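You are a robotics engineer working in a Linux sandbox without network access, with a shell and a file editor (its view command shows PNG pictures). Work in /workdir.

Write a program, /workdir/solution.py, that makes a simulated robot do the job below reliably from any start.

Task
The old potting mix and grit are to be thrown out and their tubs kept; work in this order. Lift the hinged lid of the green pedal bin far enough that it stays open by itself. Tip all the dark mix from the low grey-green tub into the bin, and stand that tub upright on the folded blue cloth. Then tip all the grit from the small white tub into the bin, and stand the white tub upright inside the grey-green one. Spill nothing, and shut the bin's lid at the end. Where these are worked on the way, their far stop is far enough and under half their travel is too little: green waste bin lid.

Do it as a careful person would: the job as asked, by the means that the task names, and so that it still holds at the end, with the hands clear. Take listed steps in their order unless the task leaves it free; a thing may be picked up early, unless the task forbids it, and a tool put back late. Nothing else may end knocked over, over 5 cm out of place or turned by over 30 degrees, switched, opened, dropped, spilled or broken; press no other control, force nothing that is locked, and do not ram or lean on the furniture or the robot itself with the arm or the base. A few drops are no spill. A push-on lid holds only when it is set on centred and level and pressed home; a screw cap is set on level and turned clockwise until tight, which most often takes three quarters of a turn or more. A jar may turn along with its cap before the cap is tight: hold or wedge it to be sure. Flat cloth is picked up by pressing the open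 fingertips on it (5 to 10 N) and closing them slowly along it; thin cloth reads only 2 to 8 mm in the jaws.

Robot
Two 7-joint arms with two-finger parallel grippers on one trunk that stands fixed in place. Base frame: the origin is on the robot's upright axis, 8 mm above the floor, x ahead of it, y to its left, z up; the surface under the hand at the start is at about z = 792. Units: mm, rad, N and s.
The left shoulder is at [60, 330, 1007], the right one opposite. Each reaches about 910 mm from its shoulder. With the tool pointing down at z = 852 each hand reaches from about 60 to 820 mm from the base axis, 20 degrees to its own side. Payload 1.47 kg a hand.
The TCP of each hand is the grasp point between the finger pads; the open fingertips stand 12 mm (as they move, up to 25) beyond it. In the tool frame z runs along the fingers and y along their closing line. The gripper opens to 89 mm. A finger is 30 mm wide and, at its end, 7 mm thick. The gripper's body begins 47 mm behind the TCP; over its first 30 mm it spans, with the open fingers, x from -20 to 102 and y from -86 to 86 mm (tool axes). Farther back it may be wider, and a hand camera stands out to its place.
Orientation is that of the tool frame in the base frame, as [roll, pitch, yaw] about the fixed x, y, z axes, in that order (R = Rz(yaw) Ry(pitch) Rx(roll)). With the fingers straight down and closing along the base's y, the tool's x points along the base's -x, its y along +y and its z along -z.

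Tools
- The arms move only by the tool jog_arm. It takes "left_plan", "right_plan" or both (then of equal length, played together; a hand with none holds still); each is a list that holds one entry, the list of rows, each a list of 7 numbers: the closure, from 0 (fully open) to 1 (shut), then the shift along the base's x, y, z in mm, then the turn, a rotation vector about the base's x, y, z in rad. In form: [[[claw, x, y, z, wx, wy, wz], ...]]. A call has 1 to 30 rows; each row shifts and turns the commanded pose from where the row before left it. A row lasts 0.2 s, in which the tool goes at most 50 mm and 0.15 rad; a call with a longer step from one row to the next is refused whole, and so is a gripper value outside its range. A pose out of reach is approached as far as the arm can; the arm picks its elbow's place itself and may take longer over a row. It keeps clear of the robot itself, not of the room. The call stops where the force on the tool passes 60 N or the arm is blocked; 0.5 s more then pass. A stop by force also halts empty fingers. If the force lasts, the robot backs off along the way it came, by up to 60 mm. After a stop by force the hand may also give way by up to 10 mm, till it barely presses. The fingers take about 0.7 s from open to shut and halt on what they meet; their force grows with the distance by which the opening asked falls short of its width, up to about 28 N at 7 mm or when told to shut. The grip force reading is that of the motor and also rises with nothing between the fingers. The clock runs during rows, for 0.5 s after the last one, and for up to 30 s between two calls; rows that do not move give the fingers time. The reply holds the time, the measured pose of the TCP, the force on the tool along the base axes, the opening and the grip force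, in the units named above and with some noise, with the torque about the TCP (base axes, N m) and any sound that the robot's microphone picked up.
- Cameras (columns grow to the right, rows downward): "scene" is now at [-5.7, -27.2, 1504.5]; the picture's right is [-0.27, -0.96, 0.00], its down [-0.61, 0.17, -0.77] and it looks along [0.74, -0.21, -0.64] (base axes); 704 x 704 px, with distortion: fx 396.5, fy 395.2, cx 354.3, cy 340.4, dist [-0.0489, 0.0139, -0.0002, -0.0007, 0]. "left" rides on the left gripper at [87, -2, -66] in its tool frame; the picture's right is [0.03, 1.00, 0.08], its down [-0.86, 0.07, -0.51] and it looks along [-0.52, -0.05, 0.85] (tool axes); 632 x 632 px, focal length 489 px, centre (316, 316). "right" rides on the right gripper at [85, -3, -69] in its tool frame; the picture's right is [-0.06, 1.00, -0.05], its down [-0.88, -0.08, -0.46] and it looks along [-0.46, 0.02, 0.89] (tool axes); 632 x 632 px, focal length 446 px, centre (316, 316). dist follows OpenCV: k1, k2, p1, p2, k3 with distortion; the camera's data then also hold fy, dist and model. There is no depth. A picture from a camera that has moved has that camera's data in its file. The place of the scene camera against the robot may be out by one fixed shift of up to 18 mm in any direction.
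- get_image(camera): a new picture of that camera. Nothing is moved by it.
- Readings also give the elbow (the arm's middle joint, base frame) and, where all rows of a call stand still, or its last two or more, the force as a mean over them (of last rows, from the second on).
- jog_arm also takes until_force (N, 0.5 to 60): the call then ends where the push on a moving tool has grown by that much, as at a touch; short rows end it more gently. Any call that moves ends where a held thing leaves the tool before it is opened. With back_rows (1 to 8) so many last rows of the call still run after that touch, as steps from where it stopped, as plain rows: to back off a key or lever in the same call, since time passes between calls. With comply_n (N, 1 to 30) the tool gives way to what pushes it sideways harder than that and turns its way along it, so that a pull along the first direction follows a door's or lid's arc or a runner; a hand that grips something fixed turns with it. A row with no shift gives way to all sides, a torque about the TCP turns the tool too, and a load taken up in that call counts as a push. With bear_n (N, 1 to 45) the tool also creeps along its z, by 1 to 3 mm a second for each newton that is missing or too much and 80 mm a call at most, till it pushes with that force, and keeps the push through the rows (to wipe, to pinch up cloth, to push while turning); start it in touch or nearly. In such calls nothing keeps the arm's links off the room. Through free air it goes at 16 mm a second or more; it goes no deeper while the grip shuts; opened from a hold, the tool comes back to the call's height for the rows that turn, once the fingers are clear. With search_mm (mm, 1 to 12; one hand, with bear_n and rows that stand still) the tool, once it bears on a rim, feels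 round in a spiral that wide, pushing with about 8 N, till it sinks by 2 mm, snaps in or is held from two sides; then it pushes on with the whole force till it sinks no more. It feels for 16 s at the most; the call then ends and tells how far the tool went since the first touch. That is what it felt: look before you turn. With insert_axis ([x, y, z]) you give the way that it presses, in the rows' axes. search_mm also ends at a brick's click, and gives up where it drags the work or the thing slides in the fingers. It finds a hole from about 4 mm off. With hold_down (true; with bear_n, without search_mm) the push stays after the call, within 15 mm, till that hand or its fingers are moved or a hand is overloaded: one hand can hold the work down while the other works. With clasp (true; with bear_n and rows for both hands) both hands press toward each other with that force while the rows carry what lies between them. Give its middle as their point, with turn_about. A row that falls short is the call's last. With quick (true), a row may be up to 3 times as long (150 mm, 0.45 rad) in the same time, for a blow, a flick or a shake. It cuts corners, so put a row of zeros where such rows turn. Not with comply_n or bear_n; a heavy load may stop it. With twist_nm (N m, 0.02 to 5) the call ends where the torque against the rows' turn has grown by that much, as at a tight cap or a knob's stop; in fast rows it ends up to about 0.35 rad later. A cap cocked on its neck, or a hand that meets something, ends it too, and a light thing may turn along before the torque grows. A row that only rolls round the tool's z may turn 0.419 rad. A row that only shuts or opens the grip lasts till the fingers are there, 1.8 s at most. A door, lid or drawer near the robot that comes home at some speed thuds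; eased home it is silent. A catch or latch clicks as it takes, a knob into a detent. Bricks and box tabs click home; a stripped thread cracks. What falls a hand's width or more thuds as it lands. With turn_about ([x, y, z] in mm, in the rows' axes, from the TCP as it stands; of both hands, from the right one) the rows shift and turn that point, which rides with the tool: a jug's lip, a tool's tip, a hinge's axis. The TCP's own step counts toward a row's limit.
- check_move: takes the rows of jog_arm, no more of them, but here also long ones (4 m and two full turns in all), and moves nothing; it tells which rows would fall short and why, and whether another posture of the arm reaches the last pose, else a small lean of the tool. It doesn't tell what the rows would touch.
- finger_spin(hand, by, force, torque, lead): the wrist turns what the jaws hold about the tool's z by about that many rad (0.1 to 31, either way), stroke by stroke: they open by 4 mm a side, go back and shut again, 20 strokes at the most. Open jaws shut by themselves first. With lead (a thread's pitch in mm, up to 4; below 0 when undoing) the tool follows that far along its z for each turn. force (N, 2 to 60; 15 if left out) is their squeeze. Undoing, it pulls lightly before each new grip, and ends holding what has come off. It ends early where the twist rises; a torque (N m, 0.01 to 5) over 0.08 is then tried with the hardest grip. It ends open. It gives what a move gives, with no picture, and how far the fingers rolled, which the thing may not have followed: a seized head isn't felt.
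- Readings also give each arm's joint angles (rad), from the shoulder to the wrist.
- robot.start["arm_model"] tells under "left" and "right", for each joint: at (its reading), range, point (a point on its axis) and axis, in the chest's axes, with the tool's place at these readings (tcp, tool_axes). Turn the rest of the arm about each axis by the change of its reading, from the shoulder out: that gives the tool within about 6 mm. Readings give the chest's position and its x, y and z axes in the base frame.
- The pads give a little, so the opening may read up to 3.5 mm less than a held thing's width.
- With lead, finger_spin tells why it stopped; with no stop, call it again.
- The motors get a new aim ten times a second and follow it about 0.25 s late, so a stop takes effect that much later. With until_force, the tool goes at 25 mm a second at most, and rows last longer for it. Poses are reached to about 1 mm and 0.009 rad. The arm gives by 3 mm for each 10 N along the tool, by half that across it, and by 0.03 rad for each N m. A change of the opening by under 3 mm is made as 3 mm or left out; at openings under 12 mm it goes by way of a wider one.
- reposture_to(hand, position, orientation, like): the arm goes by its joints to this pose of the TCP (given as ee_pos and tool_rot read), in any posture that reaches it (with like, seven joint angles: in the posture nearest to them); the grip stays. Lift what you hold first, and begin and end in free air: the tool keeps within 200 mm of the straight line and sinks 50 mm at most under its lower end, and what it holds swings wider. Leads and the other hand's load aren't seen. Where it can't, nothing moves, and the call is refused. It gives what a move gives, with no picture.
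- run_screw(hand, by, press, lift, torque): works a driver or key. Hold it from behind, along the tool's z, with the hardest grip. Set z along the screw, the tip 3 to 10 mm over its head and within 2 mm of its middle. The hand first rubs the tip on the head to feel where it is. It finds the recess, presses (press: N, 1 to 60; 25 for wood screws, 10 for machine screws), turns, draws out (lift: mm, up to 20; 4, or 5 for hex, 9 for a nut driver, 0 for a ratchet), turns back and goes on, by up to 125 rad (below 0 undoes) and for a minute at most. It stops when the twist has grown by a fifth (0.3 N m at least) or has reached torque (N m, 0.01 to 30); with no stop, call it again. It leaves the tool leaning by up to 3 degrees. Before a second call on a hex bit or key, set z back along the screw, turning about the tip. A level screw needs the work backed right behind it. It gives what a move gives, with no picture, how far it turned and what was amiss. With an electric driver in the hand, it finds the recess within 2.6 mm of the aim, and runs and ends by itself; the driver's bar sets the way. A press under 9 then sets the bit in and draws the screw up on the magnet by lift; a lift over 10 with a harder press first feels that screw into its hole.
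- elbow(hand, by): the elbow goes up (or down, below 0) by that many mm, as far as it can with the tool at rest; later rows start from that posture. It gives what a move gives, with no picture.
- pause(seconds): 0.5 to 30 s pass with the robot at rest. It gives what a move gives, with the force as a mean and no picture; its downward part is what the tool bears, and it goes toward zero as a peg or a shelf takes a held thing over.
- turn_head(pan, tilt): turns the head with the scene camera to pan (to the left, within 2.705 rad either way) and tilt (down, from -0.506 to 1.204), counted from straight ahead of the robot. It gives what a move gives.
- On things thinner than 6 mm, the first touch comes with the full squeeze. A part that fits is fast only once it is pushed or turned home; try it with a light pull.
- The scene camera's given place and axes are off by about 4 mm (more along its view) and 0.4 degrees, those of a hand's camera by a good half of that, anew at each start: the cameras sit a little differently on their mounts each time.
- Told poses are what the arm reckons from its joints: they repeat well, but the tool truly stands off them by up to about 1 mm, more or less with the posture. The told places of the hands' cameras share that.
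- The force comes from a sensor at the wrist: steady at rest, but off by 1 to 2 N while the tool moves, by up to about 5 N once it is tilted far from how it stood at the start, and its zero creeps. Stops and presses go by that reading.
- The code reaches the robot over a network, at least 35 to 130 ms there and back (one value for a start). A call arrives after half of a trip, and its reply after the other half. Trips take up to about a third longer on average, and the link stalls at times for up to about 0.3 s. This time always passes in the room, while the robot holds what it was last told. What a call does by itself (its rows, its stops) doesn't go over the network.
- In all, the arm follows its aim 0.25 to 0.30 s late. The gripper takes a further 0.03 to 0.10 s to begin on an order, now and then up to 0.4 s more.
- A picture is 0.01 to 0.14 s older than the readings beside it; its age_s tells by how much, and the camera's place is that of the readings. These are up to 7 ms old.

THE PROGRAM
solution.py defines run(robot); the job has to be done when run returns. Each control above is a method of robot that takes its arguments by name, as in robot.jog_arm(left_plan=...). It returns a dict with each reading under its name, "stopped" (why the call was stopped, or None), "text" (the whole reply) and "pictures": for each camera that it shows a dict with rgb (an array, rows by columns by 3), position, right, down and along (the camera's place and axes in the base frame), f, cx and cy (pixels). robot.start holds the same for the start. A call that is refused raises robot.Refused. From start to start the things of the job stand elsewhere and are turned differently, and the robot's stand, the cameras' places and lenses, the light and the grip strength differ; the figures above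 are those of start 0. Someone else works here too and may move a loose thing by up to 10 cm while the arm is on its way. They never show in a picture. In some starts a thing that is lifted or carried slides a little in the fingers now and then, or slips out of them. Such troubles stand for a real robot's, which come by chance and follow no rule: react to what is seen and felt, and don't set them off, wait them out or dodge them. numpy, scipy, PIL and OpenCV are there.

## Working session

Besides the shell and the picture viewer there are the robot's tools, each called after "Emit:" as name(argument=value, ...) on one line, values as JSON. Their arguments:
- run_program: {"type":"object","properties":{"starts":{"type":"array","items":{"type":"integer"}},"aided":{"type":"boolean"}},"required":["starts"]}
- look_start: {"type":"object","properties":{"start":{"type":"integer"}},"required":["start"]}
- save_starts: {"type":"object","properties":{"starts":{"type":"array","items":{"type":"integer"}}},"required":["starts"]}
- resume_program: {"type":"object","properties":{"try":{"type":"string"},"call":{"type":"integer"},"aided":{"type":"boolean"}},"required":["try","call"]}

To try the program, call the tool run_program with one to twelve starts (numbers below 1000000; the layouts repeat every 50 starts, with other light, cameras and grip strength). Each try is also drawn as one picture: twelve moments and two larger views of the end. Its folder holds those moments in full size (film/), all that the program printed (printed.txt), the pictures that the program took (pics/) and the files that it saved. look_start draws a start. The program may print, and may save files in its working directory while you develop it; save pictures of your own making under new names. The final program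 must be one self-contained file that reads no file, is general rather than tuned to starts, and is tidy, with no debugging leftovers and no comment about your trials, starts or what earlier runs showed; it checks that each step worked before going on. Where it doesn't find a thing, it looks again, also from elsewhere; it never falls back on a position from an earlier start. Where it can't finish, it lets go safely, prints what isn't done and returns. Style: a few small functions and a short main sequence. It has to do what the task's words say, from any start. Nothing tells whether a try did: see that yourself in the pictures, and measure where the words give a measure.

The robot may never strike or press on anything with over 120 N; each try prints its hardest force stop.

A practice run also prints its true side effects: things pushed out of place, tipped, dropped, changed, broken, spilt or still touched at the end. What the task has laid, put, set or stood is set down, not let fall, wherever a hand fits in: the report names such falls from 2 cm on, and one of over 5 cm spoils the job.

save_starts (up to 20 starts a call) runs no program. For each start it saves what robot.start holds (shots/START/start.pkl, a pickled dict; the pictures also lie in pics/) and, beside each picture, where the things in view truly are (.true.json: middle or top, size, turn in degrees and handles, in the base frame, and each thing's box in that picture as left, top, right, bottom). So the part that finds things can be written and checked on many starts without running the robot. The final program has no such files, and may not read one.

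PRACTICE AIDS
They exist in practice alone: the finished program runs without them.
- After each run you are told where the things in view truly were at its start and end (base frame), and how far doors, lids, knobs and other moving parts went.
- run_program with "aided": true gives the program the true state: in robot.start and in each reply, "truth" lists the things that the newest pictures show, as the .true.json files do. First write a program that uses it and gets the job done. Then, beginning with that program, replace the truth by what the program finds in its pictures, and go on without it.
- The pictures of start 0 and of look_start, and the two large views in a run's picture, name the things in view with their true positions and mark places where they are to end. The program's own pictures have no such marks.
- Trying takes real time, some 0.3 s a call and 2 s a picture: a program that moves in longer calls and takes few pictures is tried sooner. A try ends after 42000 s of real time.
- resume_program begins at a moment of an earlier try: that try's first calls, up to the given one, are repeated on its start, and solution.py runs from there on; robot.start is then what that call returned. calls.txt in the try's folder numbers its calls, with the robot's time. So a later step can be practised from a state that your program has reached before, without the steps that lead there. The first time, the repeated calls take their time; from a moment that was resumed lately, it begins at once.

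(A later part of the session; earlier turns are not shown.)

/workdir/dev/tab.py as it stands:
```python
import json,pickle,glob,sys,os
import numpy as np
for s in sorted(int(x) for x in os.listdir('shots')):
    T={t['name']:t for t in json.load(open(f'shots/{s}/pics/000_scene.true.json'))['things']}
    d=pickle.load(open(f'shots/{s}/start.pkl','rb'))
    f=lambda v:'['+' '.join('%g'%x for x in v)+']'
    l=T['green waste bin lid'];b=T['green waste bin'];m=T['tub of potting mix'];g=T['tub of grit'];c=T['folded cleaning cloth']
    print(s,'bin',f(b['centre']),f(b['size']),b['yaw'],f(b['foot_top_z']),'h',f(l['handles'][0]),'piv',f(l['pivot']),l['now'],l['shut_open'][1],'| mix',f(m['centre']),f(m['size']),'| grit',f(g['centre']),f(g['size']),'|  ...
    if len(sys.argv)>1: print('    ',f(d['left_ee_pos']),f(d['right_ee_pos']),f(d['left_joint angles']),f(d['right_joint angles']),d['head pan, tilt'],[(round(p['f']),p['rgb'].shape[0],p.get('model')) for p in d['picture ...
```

```bash
cd /workdir && cat dev/mock.py dev/mock1.py dev/lib0.py dev/vis.py dev/sheet.py dev/pourtest.py
```

```text
"""kinematic stand-in for the robot"""
import sys,json,importlib.util;sys.path.insert(0,'/workdir/dev')
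from vis import *
class Refused(Exception): pass
def layout(s,seed=None):
    d,T=start(s)
    b=T['green waste bin']
    L=dict(mouth=np.array([*b['centre'][:2],b['foot_top_z'][1]]),yaw=D(b['yaw']+90))
    for k,n in (('mix','tub of potting mix'),('grit','tub of grit')): L[k]=np.array([*T[n]['centre'][:2],T[n]['foot_top_z'][1]])
    c=T['folded cleaning cloth'];L['cloth']=np.array([*c['centre'][:2],c['top_z']])
    if seed:
        rng=np.random.default_rng(seed*100+s)
        while True:
            M={k:np.copy(v) for k,v in L.items()}
            k=rng.choice(['mix','grit','cloth']);M[k]=M[k]+heading(rng.uniform(0,7))*rng.uniform(50,100)
            M['yaw']=D(rng.uniform(-24,27))
            h=lambda a,b:np.hypot(*(M[a]-M[b])[:2])
            if h('mix','mouth')>215 and h('grit','mouth')>190 and h('cloth','mouth')>235 and h('cloth','mix')>170 and M['grit'][0]>M['mouth'][0]-250 and M['cloth'][0]>M['mouth'][0]-260 and M['mix'][0]<M['mouth'][0]+220: return d,M
    return d,L
class Mock:
    Refused=Refused
    def __init__(s,d,L,verbose=False):
        s.start=d;s.L=L;s.K={k:Kin(d,k) for k in('left','right')};s.q={k:np.array(d[k+'_joint angles']) for k in s.K};s.w={k:89. for k in s.K}
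        s.v=verbose;s.worst={};s.t=0;s.touch=None
    def where(s):
        f=sys._getframe();n=[]
        while f:
            if 'main' in f.f_code.co_filename or 'solution' in f.f_code.co_filename: n.append('%s:%d'%(f.f_code.co_name,f.f_lineno))
            f=f.f_back
        return '>'.join([x for x in n[::-1] if x.split(':')[0] not in ('move','travel','shift','attempt','<lambda>')][-3:])
    def note(s,k,v):
        if k not in s.worst or v<s.worst[k][0]: s.worst[k]=(round(float(v),2),s.where())
    def spheres(s,k,q):
        p,R,P,A=s.K[k].fk(q);w=s.w[k]
        loc=[(88,0,-68,22),(0,25,-90,38),(0,-25,-90,38),(0,w*0.3+40,-50,18),(0,-w*0.3-40,-50,18),(-50,0,-110,22),(0,0,-150,45),(0,0,-200,48),(0,0,-247,50)]
        S=[np.r_[p+R@l[:3],l[3]] for l in loc]
        for a,b in ((P[3],P[5]),(P[1],P[3])): S+=[np.r_[a+u*(b-a),55] for u in (0,.25,.5,.75,1)]
        return np.array(S),p,R
    def audit(s,k,q):
        S,p,R=s.spheres(k,q);m=s.L['mouth']
        dr=np.hypot(*(S[:,:2]-m[:2]).T)-125;dz=S[:,2]-m[2]
        s.note('bin',(np.where((dr>0)&(dz>0),np.hypot(dr,dz),np.maximum(dr,dz))-S[:,3]).min())
        s.note('bench',(S[:,2]-S[:,3]).min()-m[2]+345)
        o='left' if k=='right' else 'right';O,po,_=s.spheres(o,s.q[o]);O=np.vstack([O,np.r_[po,55]])
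        s.note('arms',(np.linalg.norm(S[:,None,:3]-O[None,:,:3],axis=2)-S[:,None,3]-O[None,:,3]).min())
        s.note('mast',(np.hypot(S[:,0],S[:,1])-S[:,3]).min()-60)
        K=s.K[k];mar=np.minimum(q-K.lo,K.hi-q)
        s.note('j57',mar[[4,6]].min());s.note('fold',K.hi[3]-q[3]);s.note('stretch',q[3]);s.note('j',mar[[0,1,2,5]].min())
    def reply(s,stopped=None,text=''):
        r=dict(stopped=stopped,text=text,time_s=s.t)
        for k in s.K:
            p,R,_,_=s.K[k].fk(s.q[k]);r[k+'_ee_pos']=p.tolist();r[k+'_tool_rot']=Rot.from_matrix(R).as_euler('xyz').tolist();r[k+'_joint angles']=s.q[k].tolist();r[k+'_width']=s.w[k]
            r[k+'_force']=[0,0,0]
        return r
    def play(s,k,rows,audit):
        q=s.q[k];p,R,_,_=s.K[k].fk(q);worst=0
        for r in rows:
            assert np.linalg.norm(r[1:4])<=50 and np.linalg.norm(r[4:])<=0.15 or not audit
            for _ in range(2):
                p=p+np.array(r[1:4])/2;R=rv(np.array(r[4:])/2)@R
                q2,e=s.K[k].ik(p,R,q,it=12);worst=max(worst,e)
                if audit: s.note('jump',-np.abs(q2-q).max())
                q=q2
            if audit: s.w[k]=max(6,89*(1-r[0]));s.audit(k,q);s.t+=.2
        return q,worst
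    def check_move(s,**kw):
        k='left' if 'left_plan' in kw else 'right';q,e=s.play(k,kw[k+'_plan'][0],False)
        return dict(text='would fall short %.0f %s q=%s'%(e,s.where(),q) if e>3 else 'every row is in reach',stopped=None)
    def jog_arm(s,until_force=None,**kw):
        k='left' if 'left_plan' in kw else 'right';rows=kw[k+'_plan'][0];assert len(rows)<=30
        if until_force: rows=rows[:int(len(rows)*(0.5 if len(rows)<25 else .8))]
        s.q[k],e=s.play(k,rows,True);s.t+=.6
        if s.v: print(k,s.where(),s.K[k].fk(s.q[k])[0].round(),s.q[k])
        return s.reply('the force on the tool changed by as much as was asked' if until_force else None)
    def pause(s,seconds): s.t+=seconds;return s.reply()
    def get_image(s,camera):
        r=s.reply();r['pictures']={camera:s.start['pictures'][camera]};return r
    def reposture_to(s,hand,position,orientation,like):
        like=np.array(like);q,e=s.K[hand].ik(np.array(position),Rot.from_euler('xyz',orientation).as_matrix(),like,like)
        if e>3: raise Refused('no way')
        for u in np.linspace(0,1,12): s.audit(hand,s.q[hand]+u*(q-s.q[hand]))
        if s.v: print(hand,'reposture',s.q[hand],q)
        if s.t>15: s.note('unwind',-np.abs(q-s.q[hand]).max())
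        s.q[hand]=q;s.t+=3;return s.reply()
def module(path):
    sp=importlib.util.spec_from_file_location('main',path);M=importlib.util.module_from_spec(sp);sys.modules['main']=M;sp.loader.exec_module(M);return M
from mock import *
M=module('/workdir/dev/main1.py')
def one(a,v=False):
    s,seed=a;d,L=layout(s,seed);r=Mock(d,L,v)
    def fit_bin(p,b): b.mouth=L['mouth'];b.yaw=float(L['yaw'])
    def find_tub(p,t):
        if t.rim is None: t.rim=L['mix' if t.radius>50 else 'grit']
    M.fit_bin=fit_bin;M.find_tub=find_tub;M.find_cloth=lambda:L['cloth'];M.print=lambda *a:0
    try: M.run(r);msg=''
    except (M.Trouble,Refused) as e: msg=str(e)
    return a,msg,r.worst,r.t
if __name__=='__main__':
    if len(sys.argv)>2: print(one((int(sys.argv[1]),int(sys.argv[2])),True));sys.exit()
    from multiprocessing import Pool
    R=Pool(2).map(one,[(s,int(sys.argv[1])) for s in range(38)])
    for a,msg,w,t in R:
        if msg: print(a,msg)
    for k in R[0][2]:
        print(k,[(w[k][0],a[0],w[k][1]) for a,m,w,t in sorted([x for x in R if k in x[2]],key=lambda x:x[2][k][0])[:4]])
    print('t',np.median([x[3] for x in R]))
import time, pickle
import numpy as np, cv2
from scipy.spatial.transform import Rotation as Rot
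from scipy.optimize import least_squares
np.set_printoptions(precision=2, suppress=True, linewidth=200)
UP=np.array([0,0,1.0])
def unit(v): v=np.asarray(v,float); return v/np.linalg.norm(v)
def rv(v): return Rot.from_rotvec(v).as_matrix()
def heading(a): return np.array([np.cos(a),np.sin(a),0])
def tool(az,lean,roll=0.0):
    """fingers lean from straight down toward azimuth az, camera on top"""
    z=heading(az)*np.sin(lean)-UP*np.cos(lean); x=heading(az)*np.cos(lean)+UP*np.sin(lean)
    return np.column_stack([x,np.cross(z,x),z])@rv([0,0,roll])
class Kin:
    def __init__(s,start,side):
        m=start['arm_model'][side]; C=np.array(start['chest axes']).T; c=np.array(start['chest position'])
        s.at=np.array(m['at']); s.lo,s.hi=np.array(m['range']).T
        s.pt=np.array(m['point'])@C.T+c; s.ax=np.array([unit(a) for a in m['axis']])@C.T
        s.tcp=C@m['tcp']+c; s.R0=Rot.from_matrix(C@np.array(m['tool_axes']).T).as_matrix()
    def fk(s,q):
        R=np.eye(3);t=np.zeros(3);P=[];A=[]
        Rs=Rot.from_rotvec(s.ax*(np.asarray(q)-s.at)[:,None]).as_matrix()
        for i in range(7):
            P.append(R@s.pt[i]+t);A.append(R@s.ax[i])
            t=t+R@(s.pt[i]-Rs[i]@s.pt[i]);R=R@Rs[i]
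        return R@s.tcp+t,R@s.R0,np.array(P),np.array(A)
    def ik(s,p,R,q,rest=None,it=60,gain=0.3):
        q=np.array(q,float)
        for k in range(it):
            pp,RR,P,A=s.fk(q)
            e=np.r_[(p-pp)/300,Rot.from_matrix(R@RR.T).as_rotvec()]
            J=np.vstack([np.cross(A,pp-P).T/300,A.T])
            Ji=J.T@np.linalg.inv(J@J.T+1e-3*np.eye(6))
            d=Ji@e
            if rest is not None and k<it-8: d+=gain*(np.eye(7)-Ji@J)@(rest-q)
            n=np.abs(d).max()
            q=np.clip(q+d*min(1,0.3/max(n,1e-9)),s.lo,s.hi)
            if n<1e-4: break
        pp,RR,_,_=s.fk(q)
        return q,np.linalg.norm(p-pp)+300*Rot.from_matrix(R@RR.T).magnitude()
class Arm:
    def __init__(s,robot,side):
        s.robot=robot;s.side=side;s.r=robot.start;s.kin=Kin(robot.start,side) if 'arm_model' in robot.start else print('no model')
        s.claw=float(np.clip(1-s.width/89,0,1))
        if s.r[side+'_grasp_force']>5: s.claw=1.0
    p=property(lambda s:np.array(s.r[s.side+'_ee_pos']))
    R=property(lambda s:Rot.from_euler('xyz',s.r[s.side+'_tool_rot']).as_matrix())
    q=property(lambda s:np.array(s.r[s.side+'_joint angles']))
    width=property(lambda s:s.r[s.side+'_width'])
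    F=property(lambda s:np.array(s.r[s.side+'_force']))
    def show(s,tag=''):
        extra=[l for l in s.r['text'].split('\n') if not l.startswith(('left_','right_','left joints','right joints','chest','head','time_s'))]
        print(tag,s.side,'t%.1f'%s.r['time_s'],s.p,'q',s.q,'F',s.F,'T',np.array(s.r[s.side+'_ft_torque']),'w',s.width,s.r[s.side+'_grasp_force'],s.r['stopped'] or '',extra or '')
    def path(s,poses,claw=None,step=35,turn=0.14,**kw):
        if claw is not None: s.claw=claw
        rows=[];p,R=s.p,s.R
        for p2,R2 in poses:
            d=p2-p;w=Rot.from_matrix(R2@R.T).as_rotvec()
            n=max(1,int(np.ceil(max(np.linalg.norm(d)/step,np.linalg.norm(w)/turn))))
            rows+=[[s.claw,*(d/n),*(w/n)]]*n;p,R=p2,R2
        for i in range(0,len(rows),30):
            s.r=s.robot.jog_arm(**{s.side+'_plan':[[[float(x) for x in r] for r in rows[i:i+30]]]},**kw)
            if s.r['stopped']: break
        return s.r['stopped']
    def go(s,p,R=None,**kw): return s.path([(np.array(p,float),s.R if R is None else R)],**kw)
    def grip(s,claw):
        s.claw=claw;s.r=s.robot.jog_arm(**{s.side+'_plan':[[[claw,0,0,0,0,0,0]]]})
    def repost(s,p,R,rest=(0,-0.3,0,1.2,0,0.8,0)):
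        rest=np.array(rest,float)
        q,e=s.kin.ik(np.array(p,float),R,rest,rest)
        print('ik',q,e)
        s.r=s.robot.reposture_to(hand=s.side,position=[float(x) for x in p],orientation=Rot.from_matrix(R).as_euler('xyz').tolist(),like=q.tolist())
SHOTS=[]
def shot(robot,cam,tag=''):
    r=robot.get_image(camera=cam);pic=dict(r['pictures'][cam])
    pic['tag']=tag;pic['cam']=cam;pic['read']={k:v for k,v in r.items() if k!='pictures'}
    SHOTS.append(pic);pickle.dump(pic,open('shot%02d.pkl'%len(SHOTS),'wb'))
    return r
def truth(r): return {t['name']:t for t in r['truth']} if isinstance(r['truth'],list) else {t['name']:t for t in r['truth']['things']}
D=np.radians
import sys,json,glob;sys.path.insert(0,'/workdir/dev')
from lib0 import *
from sheet import sheet
def project(pic,P):
    d=(np.asarray(P,float)-pic['position'])@np.array([pic['right'],pic['down'],pic['along']]).T
    x,y=d[...,0]/d[...,2],d[...,1]/d[...,2]
    k1,k2,p1,p2,k3=pic.get('dist',np.zeros(5));r=x*x+y*y;g=1+r*(k1+r*(k2+r*k3))
    return np.stack([pic['cx']+pic['f']*(x*g+2*p1*x*y+p2*(r+2*x*x)),pic['cy']+pic.get('fy',pic['f'])*(y*g+p1*(r+2*y*y)+2*p2*x*y)],-1)
def circle(c,r,n=60):
    a=np.linspace(0,2*np.pi,n,endpoint=False);return np.array(c,float)+r*np.stack([np.cos(a),np.sin(a),0*a],-1)
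def draw(pic,curves,s=2,gamma=1):
    im=cv2.resize(((pic['rgb']/255.)**gamma*255).astype(np.uint8),None,fx=s,fy=s,interpolation=cv2.INTER_CUBIC)
    cols=[(255,0,0),(255,255,0),(0,255,255),(255,0,255),(255,255,255),(0,0,255)]
    for i,c in enumerate(curves):
        for u,v in project(pic,c).reshape(-1,2)*s:
            if abs(u)<1e4 and abs(v)<1e4: cv2.circle(im,(int(u),int(v)),1,cols[i%6],-1)
    return im
def load(f): return pickle.load(open(f,'rb'))
def start(s):
    return load(f'/workdir/shots/{s}/start.pkl'),{t['name']:t for t in json.load(open(f'/workdir/shots/{s}/pics/000_scene.true.json'))['things']}
def hit(pic,u,v,p0,n):
    d=np.array(pic['along'])+(u-pic['cx'])/pic['f']*np.array(pic['right'])+(v-pic['cy'])/pic['f']*np.array(pic['down'])
    return pic['position']+d*((np.array(p0)-pic['position'])@n)/(d@n)
import sys
from PIL import Image, ImageDraw
def sheet(files,out,cols=3,size=None,labels=None):
    ims=[Image.open(f).convert('RGB') if isinstance(f,str) else Image.fromarray(f) for f in files]
    if size: ims=[i.resize((size,int(size*i.height/i.width)),Image.LANCZOS) for i in ims]
    w=max(i.width for i in ims);h=max(i.height for i in ims)
    S=Image.new('RGB',(w*cols,h*((len(ims)+cols-1)//cols)))
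    for k,i in enumerate(ims):
        S.paste(i,(k%cols*w,k//cols*h))
        ImageDraw.Draw(S).text((k%cols*w+3,k//cols*h+3),str(labels[k]) if labels else (files[k][-40:] if isinstance(files[k],str) else str(k)),fill=(255,255,0))
    S.save(out)
if __name__=='__main__':
    sheet(sys.argv[4:],sys.argv[1],int(sys.argv[2]),int(sys.argv[3]))
from mock import *
M=module('/workdir/dev/main1.py')
d,_=start(0)
def rot(kind,az,al,s,u):
    first=max(al,min(al+D(14),D(46)))
    if kind[0]=='pitch':
        _,rmax,b0,b1,pw=kind
        end=D(142)-al
        return tool(az,np.interp(u,[0,b0,1],[first,min(end,D(b1)),end]),s*D(rmax)*u**pw)
    if kind[0]=='fore':
        _,extra,mx=kind
        lean=np.interp(u,[0,.25,.5,1],[first,min(al+D(extra),D(mx)),min(al+D(extra),D(mx)),al])
        return rv(heading(az)*s*D(133)*u)@tool(az,lean)
def test(kind):
    out=[]
    for side,r,H,als in (('right',67,62,(26,35,50)),('left',41.5,75,(22,31))):
        K=Kin(d,side);s=1 if side=='left' else -1;S=np.array([60,330*s,1007])
        for b in ((530,140),(545,-65),(610,50),(680,90),(720,70)):
            for al in als:
                if b[0]>670 and al<30 and s<0 or b[0]>700 and al<40 and s<0 or b[0]<600 and al>40: continue
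                m=np.array([*b,1152.]);az=M.azimuth(m-S);a=D(al);R0=tool(0,a);hp=np.array([-5,s*(r-3),3])
                q=np.array([-s*az,-.2,0,1.6,0,.9,0]);Q=[];E=[];mast=1e9
                for u in np.linspace(0,1,41):
                    R=rot(kind,az,a,s,u);T=R@R0.T;ax=T[:,2];tcp=T@hp
                    below=max(r*np.hypot(*ax[:2])+H*max(ax[2],0),-(tcp+M.HAND_OUTLINE[:10]@R.T)[:,2].min())
                    p=m-15*ax*M.FLAT+(below+28)*UP+tcp-heading(az)*np.interp(u,[0,.3],[25,0])
                    q2,e=K.ik(p,R,q,it=30 if u==0 else 10)
                    if e<3:q=q2
                    Q.append(q);E.append(e);P=K.fk(q)[2];mast=min(mast,np.hypot(*P[3,:2]))
                Q=np.array(Q);mar=np.minimum(Q-K.lo,K.hi-Q).min(0)
                out.append('%s %s %d: bad %d j3 %.2f stretch %.2f m5 %.2f m6 %.2f m7 %.2f jump %.2f mast %.0f'%(side[0],b,al,(np.array(E)>3).sum(),np.abs(Q[:,2]).max(),Q[:,3].min(),*mar[4:],np.abs(np.diff(Q,axis=0)).max(),mast))
    return out
for k in (('pitch',145,.35,92,1.5),('fore',25,60)):
    print(k);print('\n'.join(test(k)))
```

```bash
cd /workdir && python3 dev/tab.py | head -60; ls runs/005_start0 runs/005_start0/film runs/005_start0/pics | head -80; python3 dev/sheet.py /tmp/a.png 3 632 start0/pics/000_scene.png start0/pics/000_left.png start0/pics/000_right.png
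```

```text
0 bin [563 -27 964] [250 250 345] -85.0 [792 1137] h [426 -40 1143] piv [687 -16 1141] -0.0 94.0 | mix [581 -433 823] [136 133 62] | grit [452 229 829] [84 82 75] | cloth [309 -513 801] 811.0
1 bin [717 69 977] [250 250 345] -99.0 [805 1150] h [582 90 1156] piv [841 50 1154] -0.0 94.0 | mix [898 -299 836] [136 133 62] | grit [590 375 842] [84 82 75] | cloth [634 -398 814] 824.0
2 bin [568 0 973] [250 250 345] -83.0 [801 1146] h [432 -16 1152] piv [693 16 1150] -0.0 94.0 | mix [619 -343 832] [136 133 62] | grit [461 279 838] [84 82 75] | cloth [368 -422 810] 820.0
3 bin [600 18 966] [250 250 345] -81.0 [794 1139] h [465 -4 1145] piv [724 38 1143] -0.0 94.0 | mix [687 -245 825] [136 133 62] | grit [406 260 831] [84 82 75] | cloth [502 -456 803] 814.0
4 bin [634 129 979] [250 250 345] -95.0 [806 1151] h [498 140 1157] piv [759 119 1155] -0.0 94.0 | mix [740 -88 837] [136 133 62] | grit [461 525 844] [84 82 75] | cloth [485 -224 816] 826.0
5 bin [596 -49 964] [250 250 345] -77.0 [792 1137] h [462 -79 1143] piv [718 -21 1141] -0.0 94.0 | mix [697 -482 823] [136 133 62] | grit [627 209 829] [84 82 75] | cloth [399 -498 801] 811.0
6 bin [612 93 979] [250 250 345] -94.0 [807 1152] h [475 102 1158] piv [737 85 1156] -0.0 94.0 | mix [768 -130 838] [136 133 62] | grit [493 451 844] [84 82 75] | cloth [502 -275 816] 826.0
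7 bin [637 69 967] [250 250 345] -83.0 [795 1140] h [501 53 1146] piv [761 84 1144] -0.0 94.0 | mix [734 -252 826] [136 133 62] | grit [438 198 833] [84 82 75] | cloth [476 -349 804] 815.0
8 bin [576 18 976] [250 250 345] -80.0 [804 1149] h [441 -5 1155] piv [699 38 1153] -0.0 94.0 | mix [727 -388 835] [136 133 62] | grit [475 316 841] [84 82 75] | cloth [392 -260 813] 823.0
9 bin [608 44 966] [250 250 345] -90.0 [794 1139] h [471 43 1145] piv [733 44 1143] -0.0 94.0 | mix [747 -282 825] [136 133 62] | grit [462 334 831] [84 82 75] | cloth [485 -437 803] 813.0
10 bin [539 138 982] [250 250 345] -75.0 [810 1155] h [406 103 1161] piv [659 171 1159] -0.0 94.0 | mix [679 -56 841] [136 133 62] | grit [472 382 847] [84 82 75] | cloth [392 -132 819] 829.0
11 bin [547 40 969] [250 250 345] -70.0 [796 1141] h [418 -6 1147] piv [665 83 1145] -0.0 94.0 | mix [660 -226 827] [136 133 62] | grit [369 176 834] [84 82 75] | cloth [432 -457 806] 816.0
12 bin [627 -64 979] [250 250 345] -97.0 [807 1152] h [491 -47 1158] piv [751 -79 1156] -0.0 94.0 | mix [695 -323 838] [136 133 62] | grit [530 197 845] [84 82 75] | cloth [446 -518 816] 827.0
13 bin [576 127 974] [250 250 345] -75.0 [801 1146] h [443 92 1152] piv [697 160 1150] -0.0 94.0 | mix [694 -213 832] [136 133 62] | grit [337 566 839] [84 82 75] | cloth [439 -160 811] 821.0
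14 bin [637 68 965] [250 250 345] -109.0 [792 1137] h [507 112 1143] piv [755 28 1141] -0.0 94.0 | mix [677 -310 823] [136 133 62] | grit [493 436 830] [84 82 75] | cloth [472 -396 802] 812.0
15 bin [623 41 963] [250 250 345] -71.0 [791 1136] h [493 -3 1142] piv [741 81 1140] -0.0 94.0 | mix [754 -311 822] [136 133 62] | grit [404 475 828] [84 82 75] | cloth [514 -427 800] 811.0
16 bin [565 -33 974] [250 250 345] -111.0 [802 1147] h [437 16 1153] piv [682 -78 1151] -0.0 94.0 | mix [633 -478 833] [136 133 62] | grit [531 179 839] [84 82 75] | cloth [412 -527 811] 822.0
17 bin [626 -13 981] [250 250 345] -96.0 [809 1154] h [490 1 1160] piv [750 -25 1158] -0.0 94.0 | mix [649 -421 840] [136 133 62] | grit [426 100 846] [84 82 75] | cloth [454 -296 818] 828.0
18 bin [608 -1 973] [250 250 345] -83.0 [801 1146] h [472 -17 1152] piv [732 14 1150] -0.0 94.0 | mix [763 -332 832] [136 133 62] | grit [543 254 838] [84 82 75] | cloth [516 -372 810] 820.0
19 bin [635 38 980] [250 250 345] -106.0 [807 1152] h [503 76 1158] piv [755 3 1156] -0.0 94.0 | mix [735 -347 839] [136 133 62] | grit [502 343 845] [84 82 75] | cloth [480 -238 817] 827.0
20 bin [573 -61 965] [250 250 345] -65.0 [793 1138] h [449 -119 1144] piv [686 -8 1142] -0.0 94.0 | mix [696 -264 824] [136 133 62] | grit [382 350 830] [84 82 75] | cloth [532 -494 802] 813.0
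21 bin [591 117 966] [250 250 345] -99.0 [793 1138] h [456 138 1144] piv [714 98 1142] -0.0 94.0 | mix [805 -296 825] [136 133 62] | grit [408 489 831] [84 82 75] | cloth [508 -271 803] 813.0
22 bin [647 66 966] [250 250 345] -77.0 [793 1138] h [513 35 1144] piv [768 95 1142] -0.0 94.0 | mix [693 -203 825] [136 133 62] | grit [489 433 831] [84 82 75] | cloth [468 -316 803] 813.0
23 bin [569 46 971] [250 250 345] -73.0 [798 1143] h [438 7 1149] piv [689 82 1147] -0.0 94.0 | mix [700 -299 830] [136 133 62] | grit [503 566 836] [84 82 75] | cloth [394 -276 808] 818.0
24 bin [677 76 981] [250 250 345] -69.0 [808 1153] h [550 26 1159] piv [793 122 1157] -0.0 94.0 | mix [808 -171 839] [136 133 62] | grit [545 433 846] [84 82 75] | cloth [602 -406 818] 828.0
25 bin [576 -9 981] [250 250 345] -95.0 [809 1154] h [439 3 1160] piv [700 -20 1158] -0.0 94.0 | mix [724 -327 840] [136 133 62] | grit [376 130 846] [84 82 75] | cloth [499 -323 818] 828.0
26 bin [624 110 966] [250 250 345] -94.0 [794 1139] h [488 121 1145] piv [749 101 1143] -0.0 94.0 | mix [822 -254 825] [136 133 62] | grit [399 434 832] [84 82 75] | cloth [526 -188 803] 814.0
27 bin [627 49 976] [250 250 345] -86.0 [804 1149] h [491 39 1155] piv [752 57 1153] -0.0 94.0 | mix [806 -277 835] [136 133 62] | grit [436 382 841] [84 82 75] | cloth [504 -428 813] 823.0
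28 bin [619 7 963] [250 250 345] -108.0 [790 1135] h [488 49 1141] piv [737 -32 1139] -0.0 94.0 | mix [707 -368 821] [136 133 62] | grit [510 251 828] [84 82 75] | cloth [451 -437 800] 810.0
29 bin [617 24 973] [250 250 345] -108.0 [801 1146] h [486 65 1152] piv [736 -14 1150] -0.0 94.0 | mix [706 -263 832] [136 133 62] | grit [505 411 838] [84 82 75] | cloth [575 -478 810] 820.0
30 bin [649 35 978] [250 250 345] -67.0 [806 1151] h [523 -17 1157] piv [765 83 1155] -0.0 94.0 | mix [766 -220 837] [136 133 62] | grit [624 314 843] [84 82 75] | cloth [545 -389 815] 826.0
31 bin [611 133 979] [250 250 345] -64.0 [807 1152] h [488 74 1158] piv [724 187 1156] -0.0 94.0 | mix [708 -179 838] [136 133 62] | grit [508 493 844] [84 82 75] | cloth [475 -195 816] 826.0
32 bin [583 2 969] [250 250 345] -106.0 [797 1142] h [451 39 1148] piv [703 -31 1146] -0.0 94.0 | mix [637 -273 828] [136 133 62] | grit [414 331 834] [84 82 75] | cloth [393 -419 806] 816.0
33 bin [568 47 974] [250 250 345] -78.0 [801 1146] h [434 19 1152] piv [690 72 1150] -0.0 94.0 | mix [691 -271 833] [136 133 62] | grit [477 270 839] [84 82 75] | cloth [350 -399 811] 821.0
34 bin [605 97 977] [250 250 345] -99.0 [804 1149] h [470 118 1155] piv [729 78 1153] -0.0 94.0 | mix [713 -246 835] [136 133 62] | grit [420 421 842] [84 82 75] | cloth [446 -367 814] 824.0
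35 bin [605 -50 980] [250 250 345] -83.0 [808 1153] h [469 -66 1159] piv [729 -35 1157] -0.0 94.0 | mix [703 -390 839] [136 133 62] | grit [579 237 845] [84 82 75] | cloth [498 -390 817] 827.0
36 bin [575 77 963] [250 250 345] -108.0 [790 1135] h [444 119 1141] piv [694 39 1139] -0.0 94.0 | mix [652 -234 821] [136 133 62] | grit [504 508 828] [84 82 75] | cloth [414 -313 800] 810.0
37 bin [562 68 978] [250 250 345] -71.0 [806 1151] h [432 24 1157] piv [680 108 1155] -0.0 94.0 | mix [676 -277 837] [136 133 62] | grit [351 266 843] [84 82 75] | cloth [414 -327 815] 825.0
runs/005_start0:
calls.txt
film
film.png
pics
printed.txt
shot01.pkl
shot02.pkl
shot03.pkl
shot04.pkl
shot05.pkl
shot06.pkl
shot07.pkl
solution.py

runs/005_start0/film:
00_0s.png
01_7s.png
02_20s.png
03_26s.png
04_32s.png
05_39s.png
06_51s.png
07_57s.png
08_63s.png
09_68s.png
10_76s.png
11_76s.png

runs/005_start0/pics:
000_left.json
000_left.png
000_right.json
000_right.png
000_scene.json
000_scene.png
008_left.json
008_left.png
009_right.json
009_right.png
027_right.json
027_right.png
043_right.json
043_right.png
061_left.json
061_left.png
062_right.json
062_right.png
064_scene.json
064_scene.png
```

View /tmp/a.png

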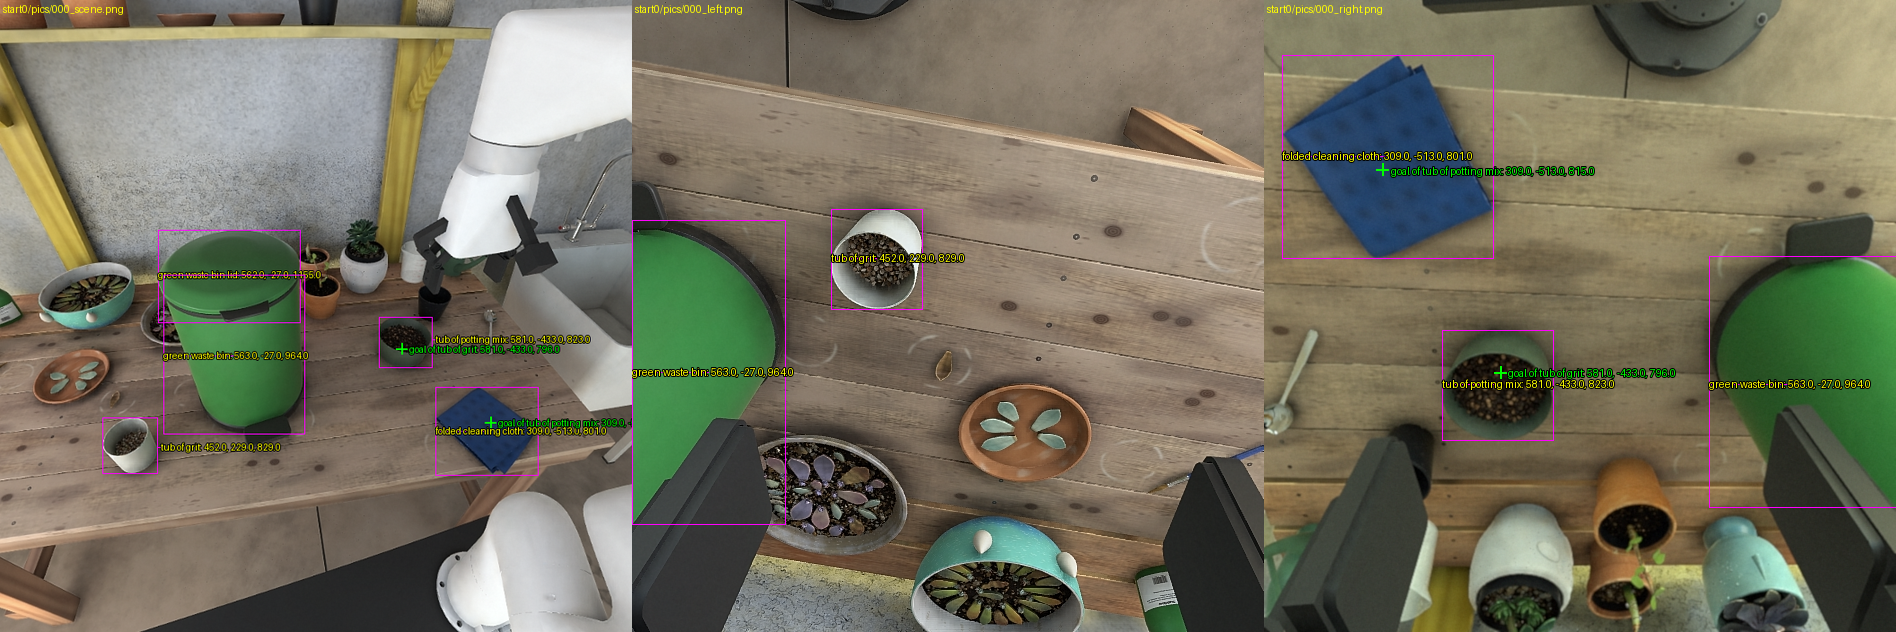

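View /workdir/runs/005_start0/film.png

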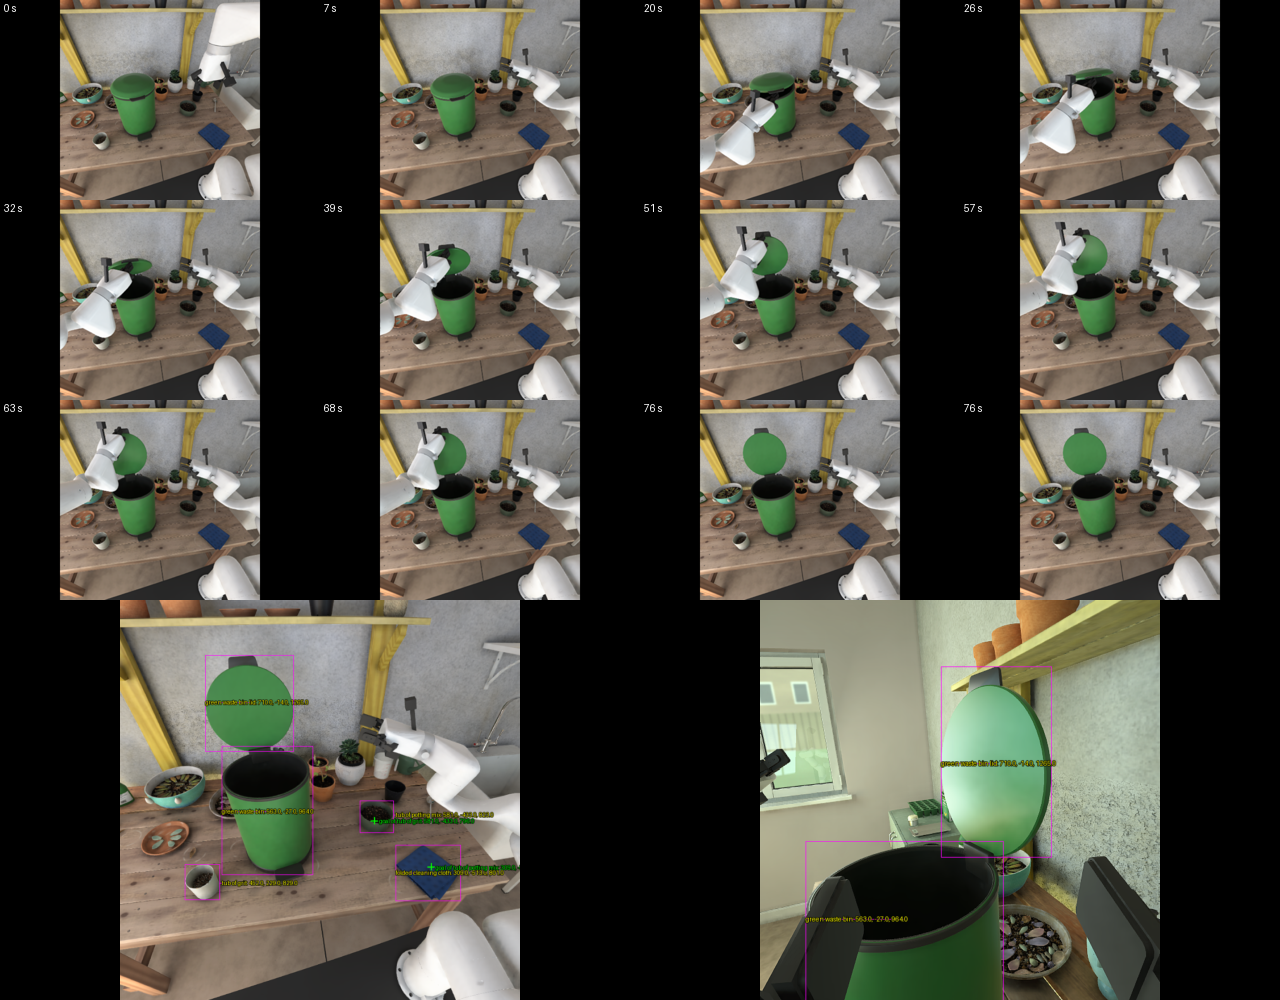

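```bash
cd /workdir && cat dev/e2.py; cut -c1-260 runs/005_start0/printed.txt | head -130; cat dev/e3.py
```

```text
def run(robot):
    T=truth(robot.start);L=Arm(robot,'left');R=Arm(robot,'right')
    lid=T['green waste bin lid'];h=np.array(lid['handles'][0]);piv=np.array(lid['pivot'])
    f=unit((h-piv)*[1,1,0]);S=np.array([60,330,1007.])
    def pose(th,r=256,gap=0):
        u=f*np.cos(th)+UP*np.sin(th);n=-f*np.sin(th)+UP*np.cos(th)
        c=piv+r*u-gap*n;d=c-S
        Rm=tool(np.arctan2(d[1],d[0]),D(95)+th*0.25)
        loc=Rm.T@n
        return c-Rm@[15*np.clip(loc[0]*5,-1,1),0,23],Rm
    ang=lambda:truth(L.r)['green waste bin lid']['now']
    p,Rm=pose(0,gap=15)
    R.repost([400,-330,1200],tool(0,D(30)));R.go([520,-300,1260],tool(D(65),D(105)));R.show()
    L.repost([380,330,1200],tool(0,D(30)));L.show()
    L.go(p-60*Rm[:,2],Rm,claw=1.0);L.show()
    L.go(p,Rm,step=15);L.show()
    shot(robot,'left');shot(robot,'right')
    last=0
    for a in (2,10,25,40,55,65,75,82,88,92):
        L.path([pose(D(x)) for x in np.linspace(last,a,6)[1:]],step=15);L.show('%d %s'%(a,ang()))
        L.r=robot.pause(seconds=0.5);L.show('   rest %s'%ang())
        if a>=10:
            L.path([pose(D(a-4))]);L.r=robot.pause(seconds=1);L.show('   back %s'%ang())
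        if a in (40,75):shot(robot,'right')
        last=a-4 if a>=10 else a
    L.go(L.p-100*L.R[:,2]);L.show('%s'%ang())
    shot(robot,'left');shot(robot,'right');L.go([400,330,1300]);shot(robot,'scene')
ik [-0.   -0.81 -0.    2.23 -0.    1.2  -0.  ] 0.22385697884441164
 right t6.8 [ 519.4 -299.6 1259.7] q [ 1.41 -1.49 -1.07  2.32  0.41  0.45 -1.43] F [-1.3  0.8 -2.7] T [ 0.34 -0.14 -0.2 ] w 88.8 0.1  
ik [-0.   -0.87 -0.    2.25  0.    1.24 -0.  ] 0.23524369192087388
 left t10.2 [ 380.2  329.7 1199.7] q [ 0.   -0.87  0.    2.26 -0.    1.23  0.  ] F [ 0.8  0.8 -0.3] T [-0.09  0.08 -0.04] w 88.8 0.0  
 left t13.0 [ 373.3   18.3 1104.2] q [ 0.89 -0.13 -0.1   2.93  0.01 -1.31 -0.02] F [ 2.   2.5 -2.6] T [-0.21 -0.29 -0.43] w 0.0 22.9  
 left t14.7 [ 417.1  -24.7 1108.4] q [ 0.88  0.04 -0.09  2.72  0.   -1.27  0.01] F [ 1.9  2.3 -2.8] T [-0.24 -0.3  -0.4 ] w 0.0 22.4  
2 1.5 left t16.8 [ 417.2  -23.8 1133. ] q [ 0.87 -0.05 -0.09  2.71 -0.   -1.18 -0.  ] F [ 1.9  1.9 -4.3] T [-0.23 -0.3  -0.43] w 0.0 23.3  
   rest 1.5 left t17.9 [ 417.2  -23.8 1133. ] q [ 0.87 -0.05 -0.09  2.71  0.   -1.19 -0.  ] F [ 2.2  2.1 -3.7] T [-0.21 -0.27 -0.43] w 0.0 23.0  
10 9.7 left t19.9 [ 421.   -24.7 1167.6] q [ 0.86 -0.12 -0.09  2.68 -0.01 -1.12 -0.01] F [ 2.2  1.9 -3.8] T [-0.2  -0.29 -0.44] w 0.0 22.7  
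   rest 9.7 left t21.0 [ 421.   -24.7 1167.5] q [ 0.86 -0.12 -0.09  2.68 -0.01 -1.12 -0.01] F [ 1.6  2.3 -3.8] T [-0.23 -0.31 -0.41] w 0.0 23.1  
   back 5.6 left t23.5 [ 418.5  -23.9 1150.4] q [ 0.86 -0.09 -0.09  2.7  -0.01 -1.16 -0.  ] F [ 1.4  2.3 -4. ] T [-0.23 -0.3  -0.39] w 0.0 22.8  
25 25.1 left t26.2 [ 441.5  -24.6 1230.2] q [ 0.84 -0.17 -0.08  2.56  0.02 -1.01 -0.03] F [ 1.   2.4 -3.7] T [-0.21 -0.38 -0.43] w 0.0 22.8  
   rest 25.0 left t27.3 [ 441.3  -24.6 1229.8] q [ 0.84 -0.17 -0.08  2.56  0.02 -1.01 -0.03] F [ 1.   2.6 -3.6] T [-0.22 -0.4  -0.44] w 0.0 23.0  
   back 20.9 left t29.8 [ 434.4  -24.2 1213.4] q [ 0.84 -0.16 -0.08  2.6   0.   -1.04 -0.01] F [ 1.5  2.3 -4. ] T [-0.21 -0.36 -0.46] w 0.0 22.7  
40 40.6 left t32.4 [ 478.   -21.9 1286. ] q [ 0.8  -0.14 -0.1   2.39 -0.   -0.94 -0.01] F [ 0.8  2.2 -3. ] T [-0.18 -0.44 -0.45] w 0.0 23.1  
   rest 40.6 left t33.6 [ 477.9  -21.8 1285.9] q [ 0.8  -0.14 -0.1   2.39 -0.   -0.94 -0.01] F [ 1.   2.1 -3.2] T [-0.18 -0.44 -0.46] w 0.0 23.4  
   back 36.5 left t36.0 [ 466.8  -22.9 1271.4] q [ 0.81 -0.15 -0.08  2.44  0.03 -0.96 -0.04] F [ 1.6  2.6 -3.6] T [-0.18 -0.41 -0.44] w 0.0 23.1  
55 56.1 left t38.9 [ 527.   -19.  1329.4] q [ 0.76 -0.02 -0.13  2.18 -0.02 -0.91  0.01] F [ 1.8  2.7 -3.5] T [-0.16 -0.5  -0.44] w 0.0 22.4  
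   rest 56.0 left t40.1 [ 526.7  -19.3 1328.9] q [ 0.76 -0.02 -0.13  2.18 -0.02 -0.91  0.01] F [ 1.7  2.7 -3.5] T [-0.16 -0.49 -0.43] w 0.0 22.7  
   back 52.1 left t42.5 [ 513.2  -20.4 1318.9] q [ 0.77 -0.06 -0.11  2.23  0.01 -0.92 -0.01] F [ 1.7  2.3 -3.9] T [-0.16 -0.47 -0.44] w 0.0 22.5  
65 66.6 left t44.2 [ 565.3  -15.5 1355. ] q [ 0.73  0.07 -0.13  2.01  0.01 -0.88  0.01] F [ 2.   2.5 -3.3] T [-0.1  -0.49 -0.44] w 0.0 23.0  
   rest 66.5 left t45.3 [ 564.9  -15.6 1354.8] q [ 0.73  0.07 -0.13  2.01  0.01 -0.89  0.01] F [ 2.1  2.6 -3.5] T [-0.12 -0.51 -0.43] w 0.0 22.6  
   back 62.5 left t48.6 [ 551.2  -17.6 1343.1] q [ 0.74  0.04 -0.13  2.08 -0.01 -0.9   0.01] F [ 1.8  2.7 -3.6] T [-0.15 -0.53 -0.43] w 0.0 22.4  
75 76.9 left t51.0 [ 600.1  -10.8 1383.1] q [ 0.7   0.17 -0.15  1.84  0.01 -0.85  0.02] F [ 2.5  2.6 -3.7] T [-0.09 -0.56 -0.43] w 0.0 22.9  
   rest 76.9 left t52.2 [ 600.2  -10.6 1383.5] q [ 0.7   0.16 -0.15  1.84  0.01 -0.84  0.02] F [ 2.4  2.6 -3.6] T [-0.08 -0.55 -0.43] w 0.0 23.0  
   back 76.9 left t55.4 [ 587.4  -12.3 1373.7] q [ 0.7   0.13 -0.14  1.9   0.   -0.86  0.02] F [ 2.4  2.6 -3.5] T [-0.09 -0.53 -0.44] w 0.0 23.1  
82 82.6 left t57.2 [ 627.7   -5.7 1397.9] q [ 0.73  0.25 -0.25  1.7  -0.02 -0.82  0.09] F [ 2.2  2.3 -3.6] T [-0.09 -0.54 -0.38] w 0.0 23.2  
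   rest 82.6 left t58.4 [ 627.6   -5.5 1398. ] q [ 0.73  0.25 -0.25  1.7  -0.02 -0.82  0.09] F [ 2.4  2.7 -3.8] T [-0.07 -0.57 -0.44] w 0.0 23.0  
   back 82.6 left t60.9 [ 612.3   -7.1 1391.6] q [ 0.74  0.2  -0.24  1.78 -0.02 -0.84  0.07] F [ 2.4  2.6 -3.5] T [-0.07 -0.54 -0.43] w 0.0 22.7  
88 88.8 left t62.7 [ 654.7   -3.  1399.9] q [ 0.69  0.35 -0.25  1.58 -0.02 -0.82  0.11] F [ 2.5  2.6 -3.7] T [-0.05 -0.58 -0.42] w 0.0 23.1  
   rest 88.8 left t63.8 [ 654.4   -3.2 1399.9] q [ 0.69  0.35 -0.25  1.58 -0.02 -0.82  0.11] F [ 2.3  2.6 -3.6] T [-0.04 -0.57 -0.42] w 0.0 22.6  
   back 88.8 left t66.4 [ 637.1   -4.7 1398.8] q [ 0.71  0.29 -0.24  1.66 -0.02 -0.83  0.09] F [ 2.6  2.7 -3.5] T [-0.04 -0.56 -0.45] w 0.0 22.4  
92 93.7 left t68.2 [ 672.    -1.7 1399.4] q [ 0.67  0.41 -0.25  1.5  -0.   -0.82  0.12] F [ 2.4  2.7 -3.9] T [-0.05 -0.6  -0.42] w 0.0 22.6  
   rest 94.0 left t69.4 [ 671.8   -1.8 1399.3] q [ 0.67  0.41 -0.25  1.5  -0.   -0.82  0.12] F [ 2.5  2.5 -3.8] T [-0.05 -0.6  -0.4 ] w 0.0 22.7  
   back 94.0 left t72.0 [ 654.7   -3.8 1399.8] q [ 0.69  0.36 -0.24  1.57 -0.01 -0.83  0.11] F [ 2.3  2.5 -3.7] T [-0.05 -0.56 -0.4 ] w 0.0 22.4  
94.0 left t73.3 [ 576.1   37.9 1353.7] q [ 0.73  0.09 -0.23  2.05  0.   -1.05  0.02] F [ 2.4  2.5 -3.7] T [-0.05 -0.58 -0.41] w 0.0 22.6  
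def run(robot):
    T=truth(robot.start);L=Arm(robot,'left');R=Arm(robot,'right')
    b=T['green waste bin'];top=np.array([*b['centre'][:2],b['foot_top_z'][1]])
    L.go([400,250,1300],tool(D(-55),D(85)),claw=0);L.show()
    for A,B,name,side,r,H,az in ((R,L,'tub of potting mix',-1,67,62,D(-10)),(L,R,'tub of grit',1,41.5,75,D(-60))):
        t=T[name];c=np.array([*t['centre'][:2],t['foot_top_z'][1]])
        al=D(40);Rm=tool(az,al)
        sag=22**2/2/r
        p=c-side*Rm[:,1]*(r-1-sag/2)-5*heading(az)+3*UP
        A.go([450,side*350,1150],tool(az,al),claw=0.6);A.show()
        A.go(p+UP*60,Rm);A.show();shot(robot,A.side)
        A.go(p,Rm,step=15);A.show();shot(robot,A.side)
        A.grip(1);A.show();shot(robot,A.side)
        loc=A.R.T@(c-A.p);axis=A.R.T@UP
        def st(tag):
            t=truth(A.r).get(name);A.show(tag)
            print('      tilt %.0f'%np.degrees(np.arccos((A.R@axis)[2])),'true',t['tilt'],'in hand',A.R.T@(t['centre']-A.p),'exp',loc-axis*H/2)
        st('grip')
        A.go(p+UP*50,Rm,step=15);A.r=robot.pause(seconds=0.5);st('lift');shot(robot,A.side)
        d=top-[60,330*side,0];az2=np.arctan2(d[1],d[0])
        def pour(u):
            Rp=tool(az2,al+(D(103)-al)*u**1.5,side*D(160)*u)
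            a=Rp@axis;s=np.hypot(a[0],a[1])
            low=max(r*s+max(0,H*a[2]),(Rp@(loc-[105,0,-66]))[2]+10)
            cc=top-35*a*[1,1,0]+UP*(low+30)
            return cc-Rp@loc,Rp
        p0,R0=pour(0)
        A.go(p0-270*heading(az2+D(-20*side)),R0);st('stage')
        A.go(p0,R0);st('over')
        last=0
        for u in (0.3,0.4,0.5,0.6,0.7,0.8,0.9,1):
            A.path([pour(x) for x in np.linspace(last,u,int((u-last)*40)+2)[1:]]);last=u
            st('u%.1f'%u);shot(robot,A.side);shot(robot,B.side)
        A.path([pour(x) for x in np.linspace(1,0,26)[1:]]);st('back');shot(robot,A.side)
        A.go(p0-270*heading(az2+D(-20*side)),R0);st('stage')
        A.go(p+UP*50,Rm);A.go(p+UP*15,Rm);A.go(p-UP*10,Rm,step=3,until_force=3);st('down')
        A.grip(0.6);st('open');A.go(p+UP*80,Rm);shot(robot,A.side)
        A.go([400,330*side,1150]);A.go([400,280*side,1300],tool(D(-55*side),D(85)),claw=0);A.show()
```

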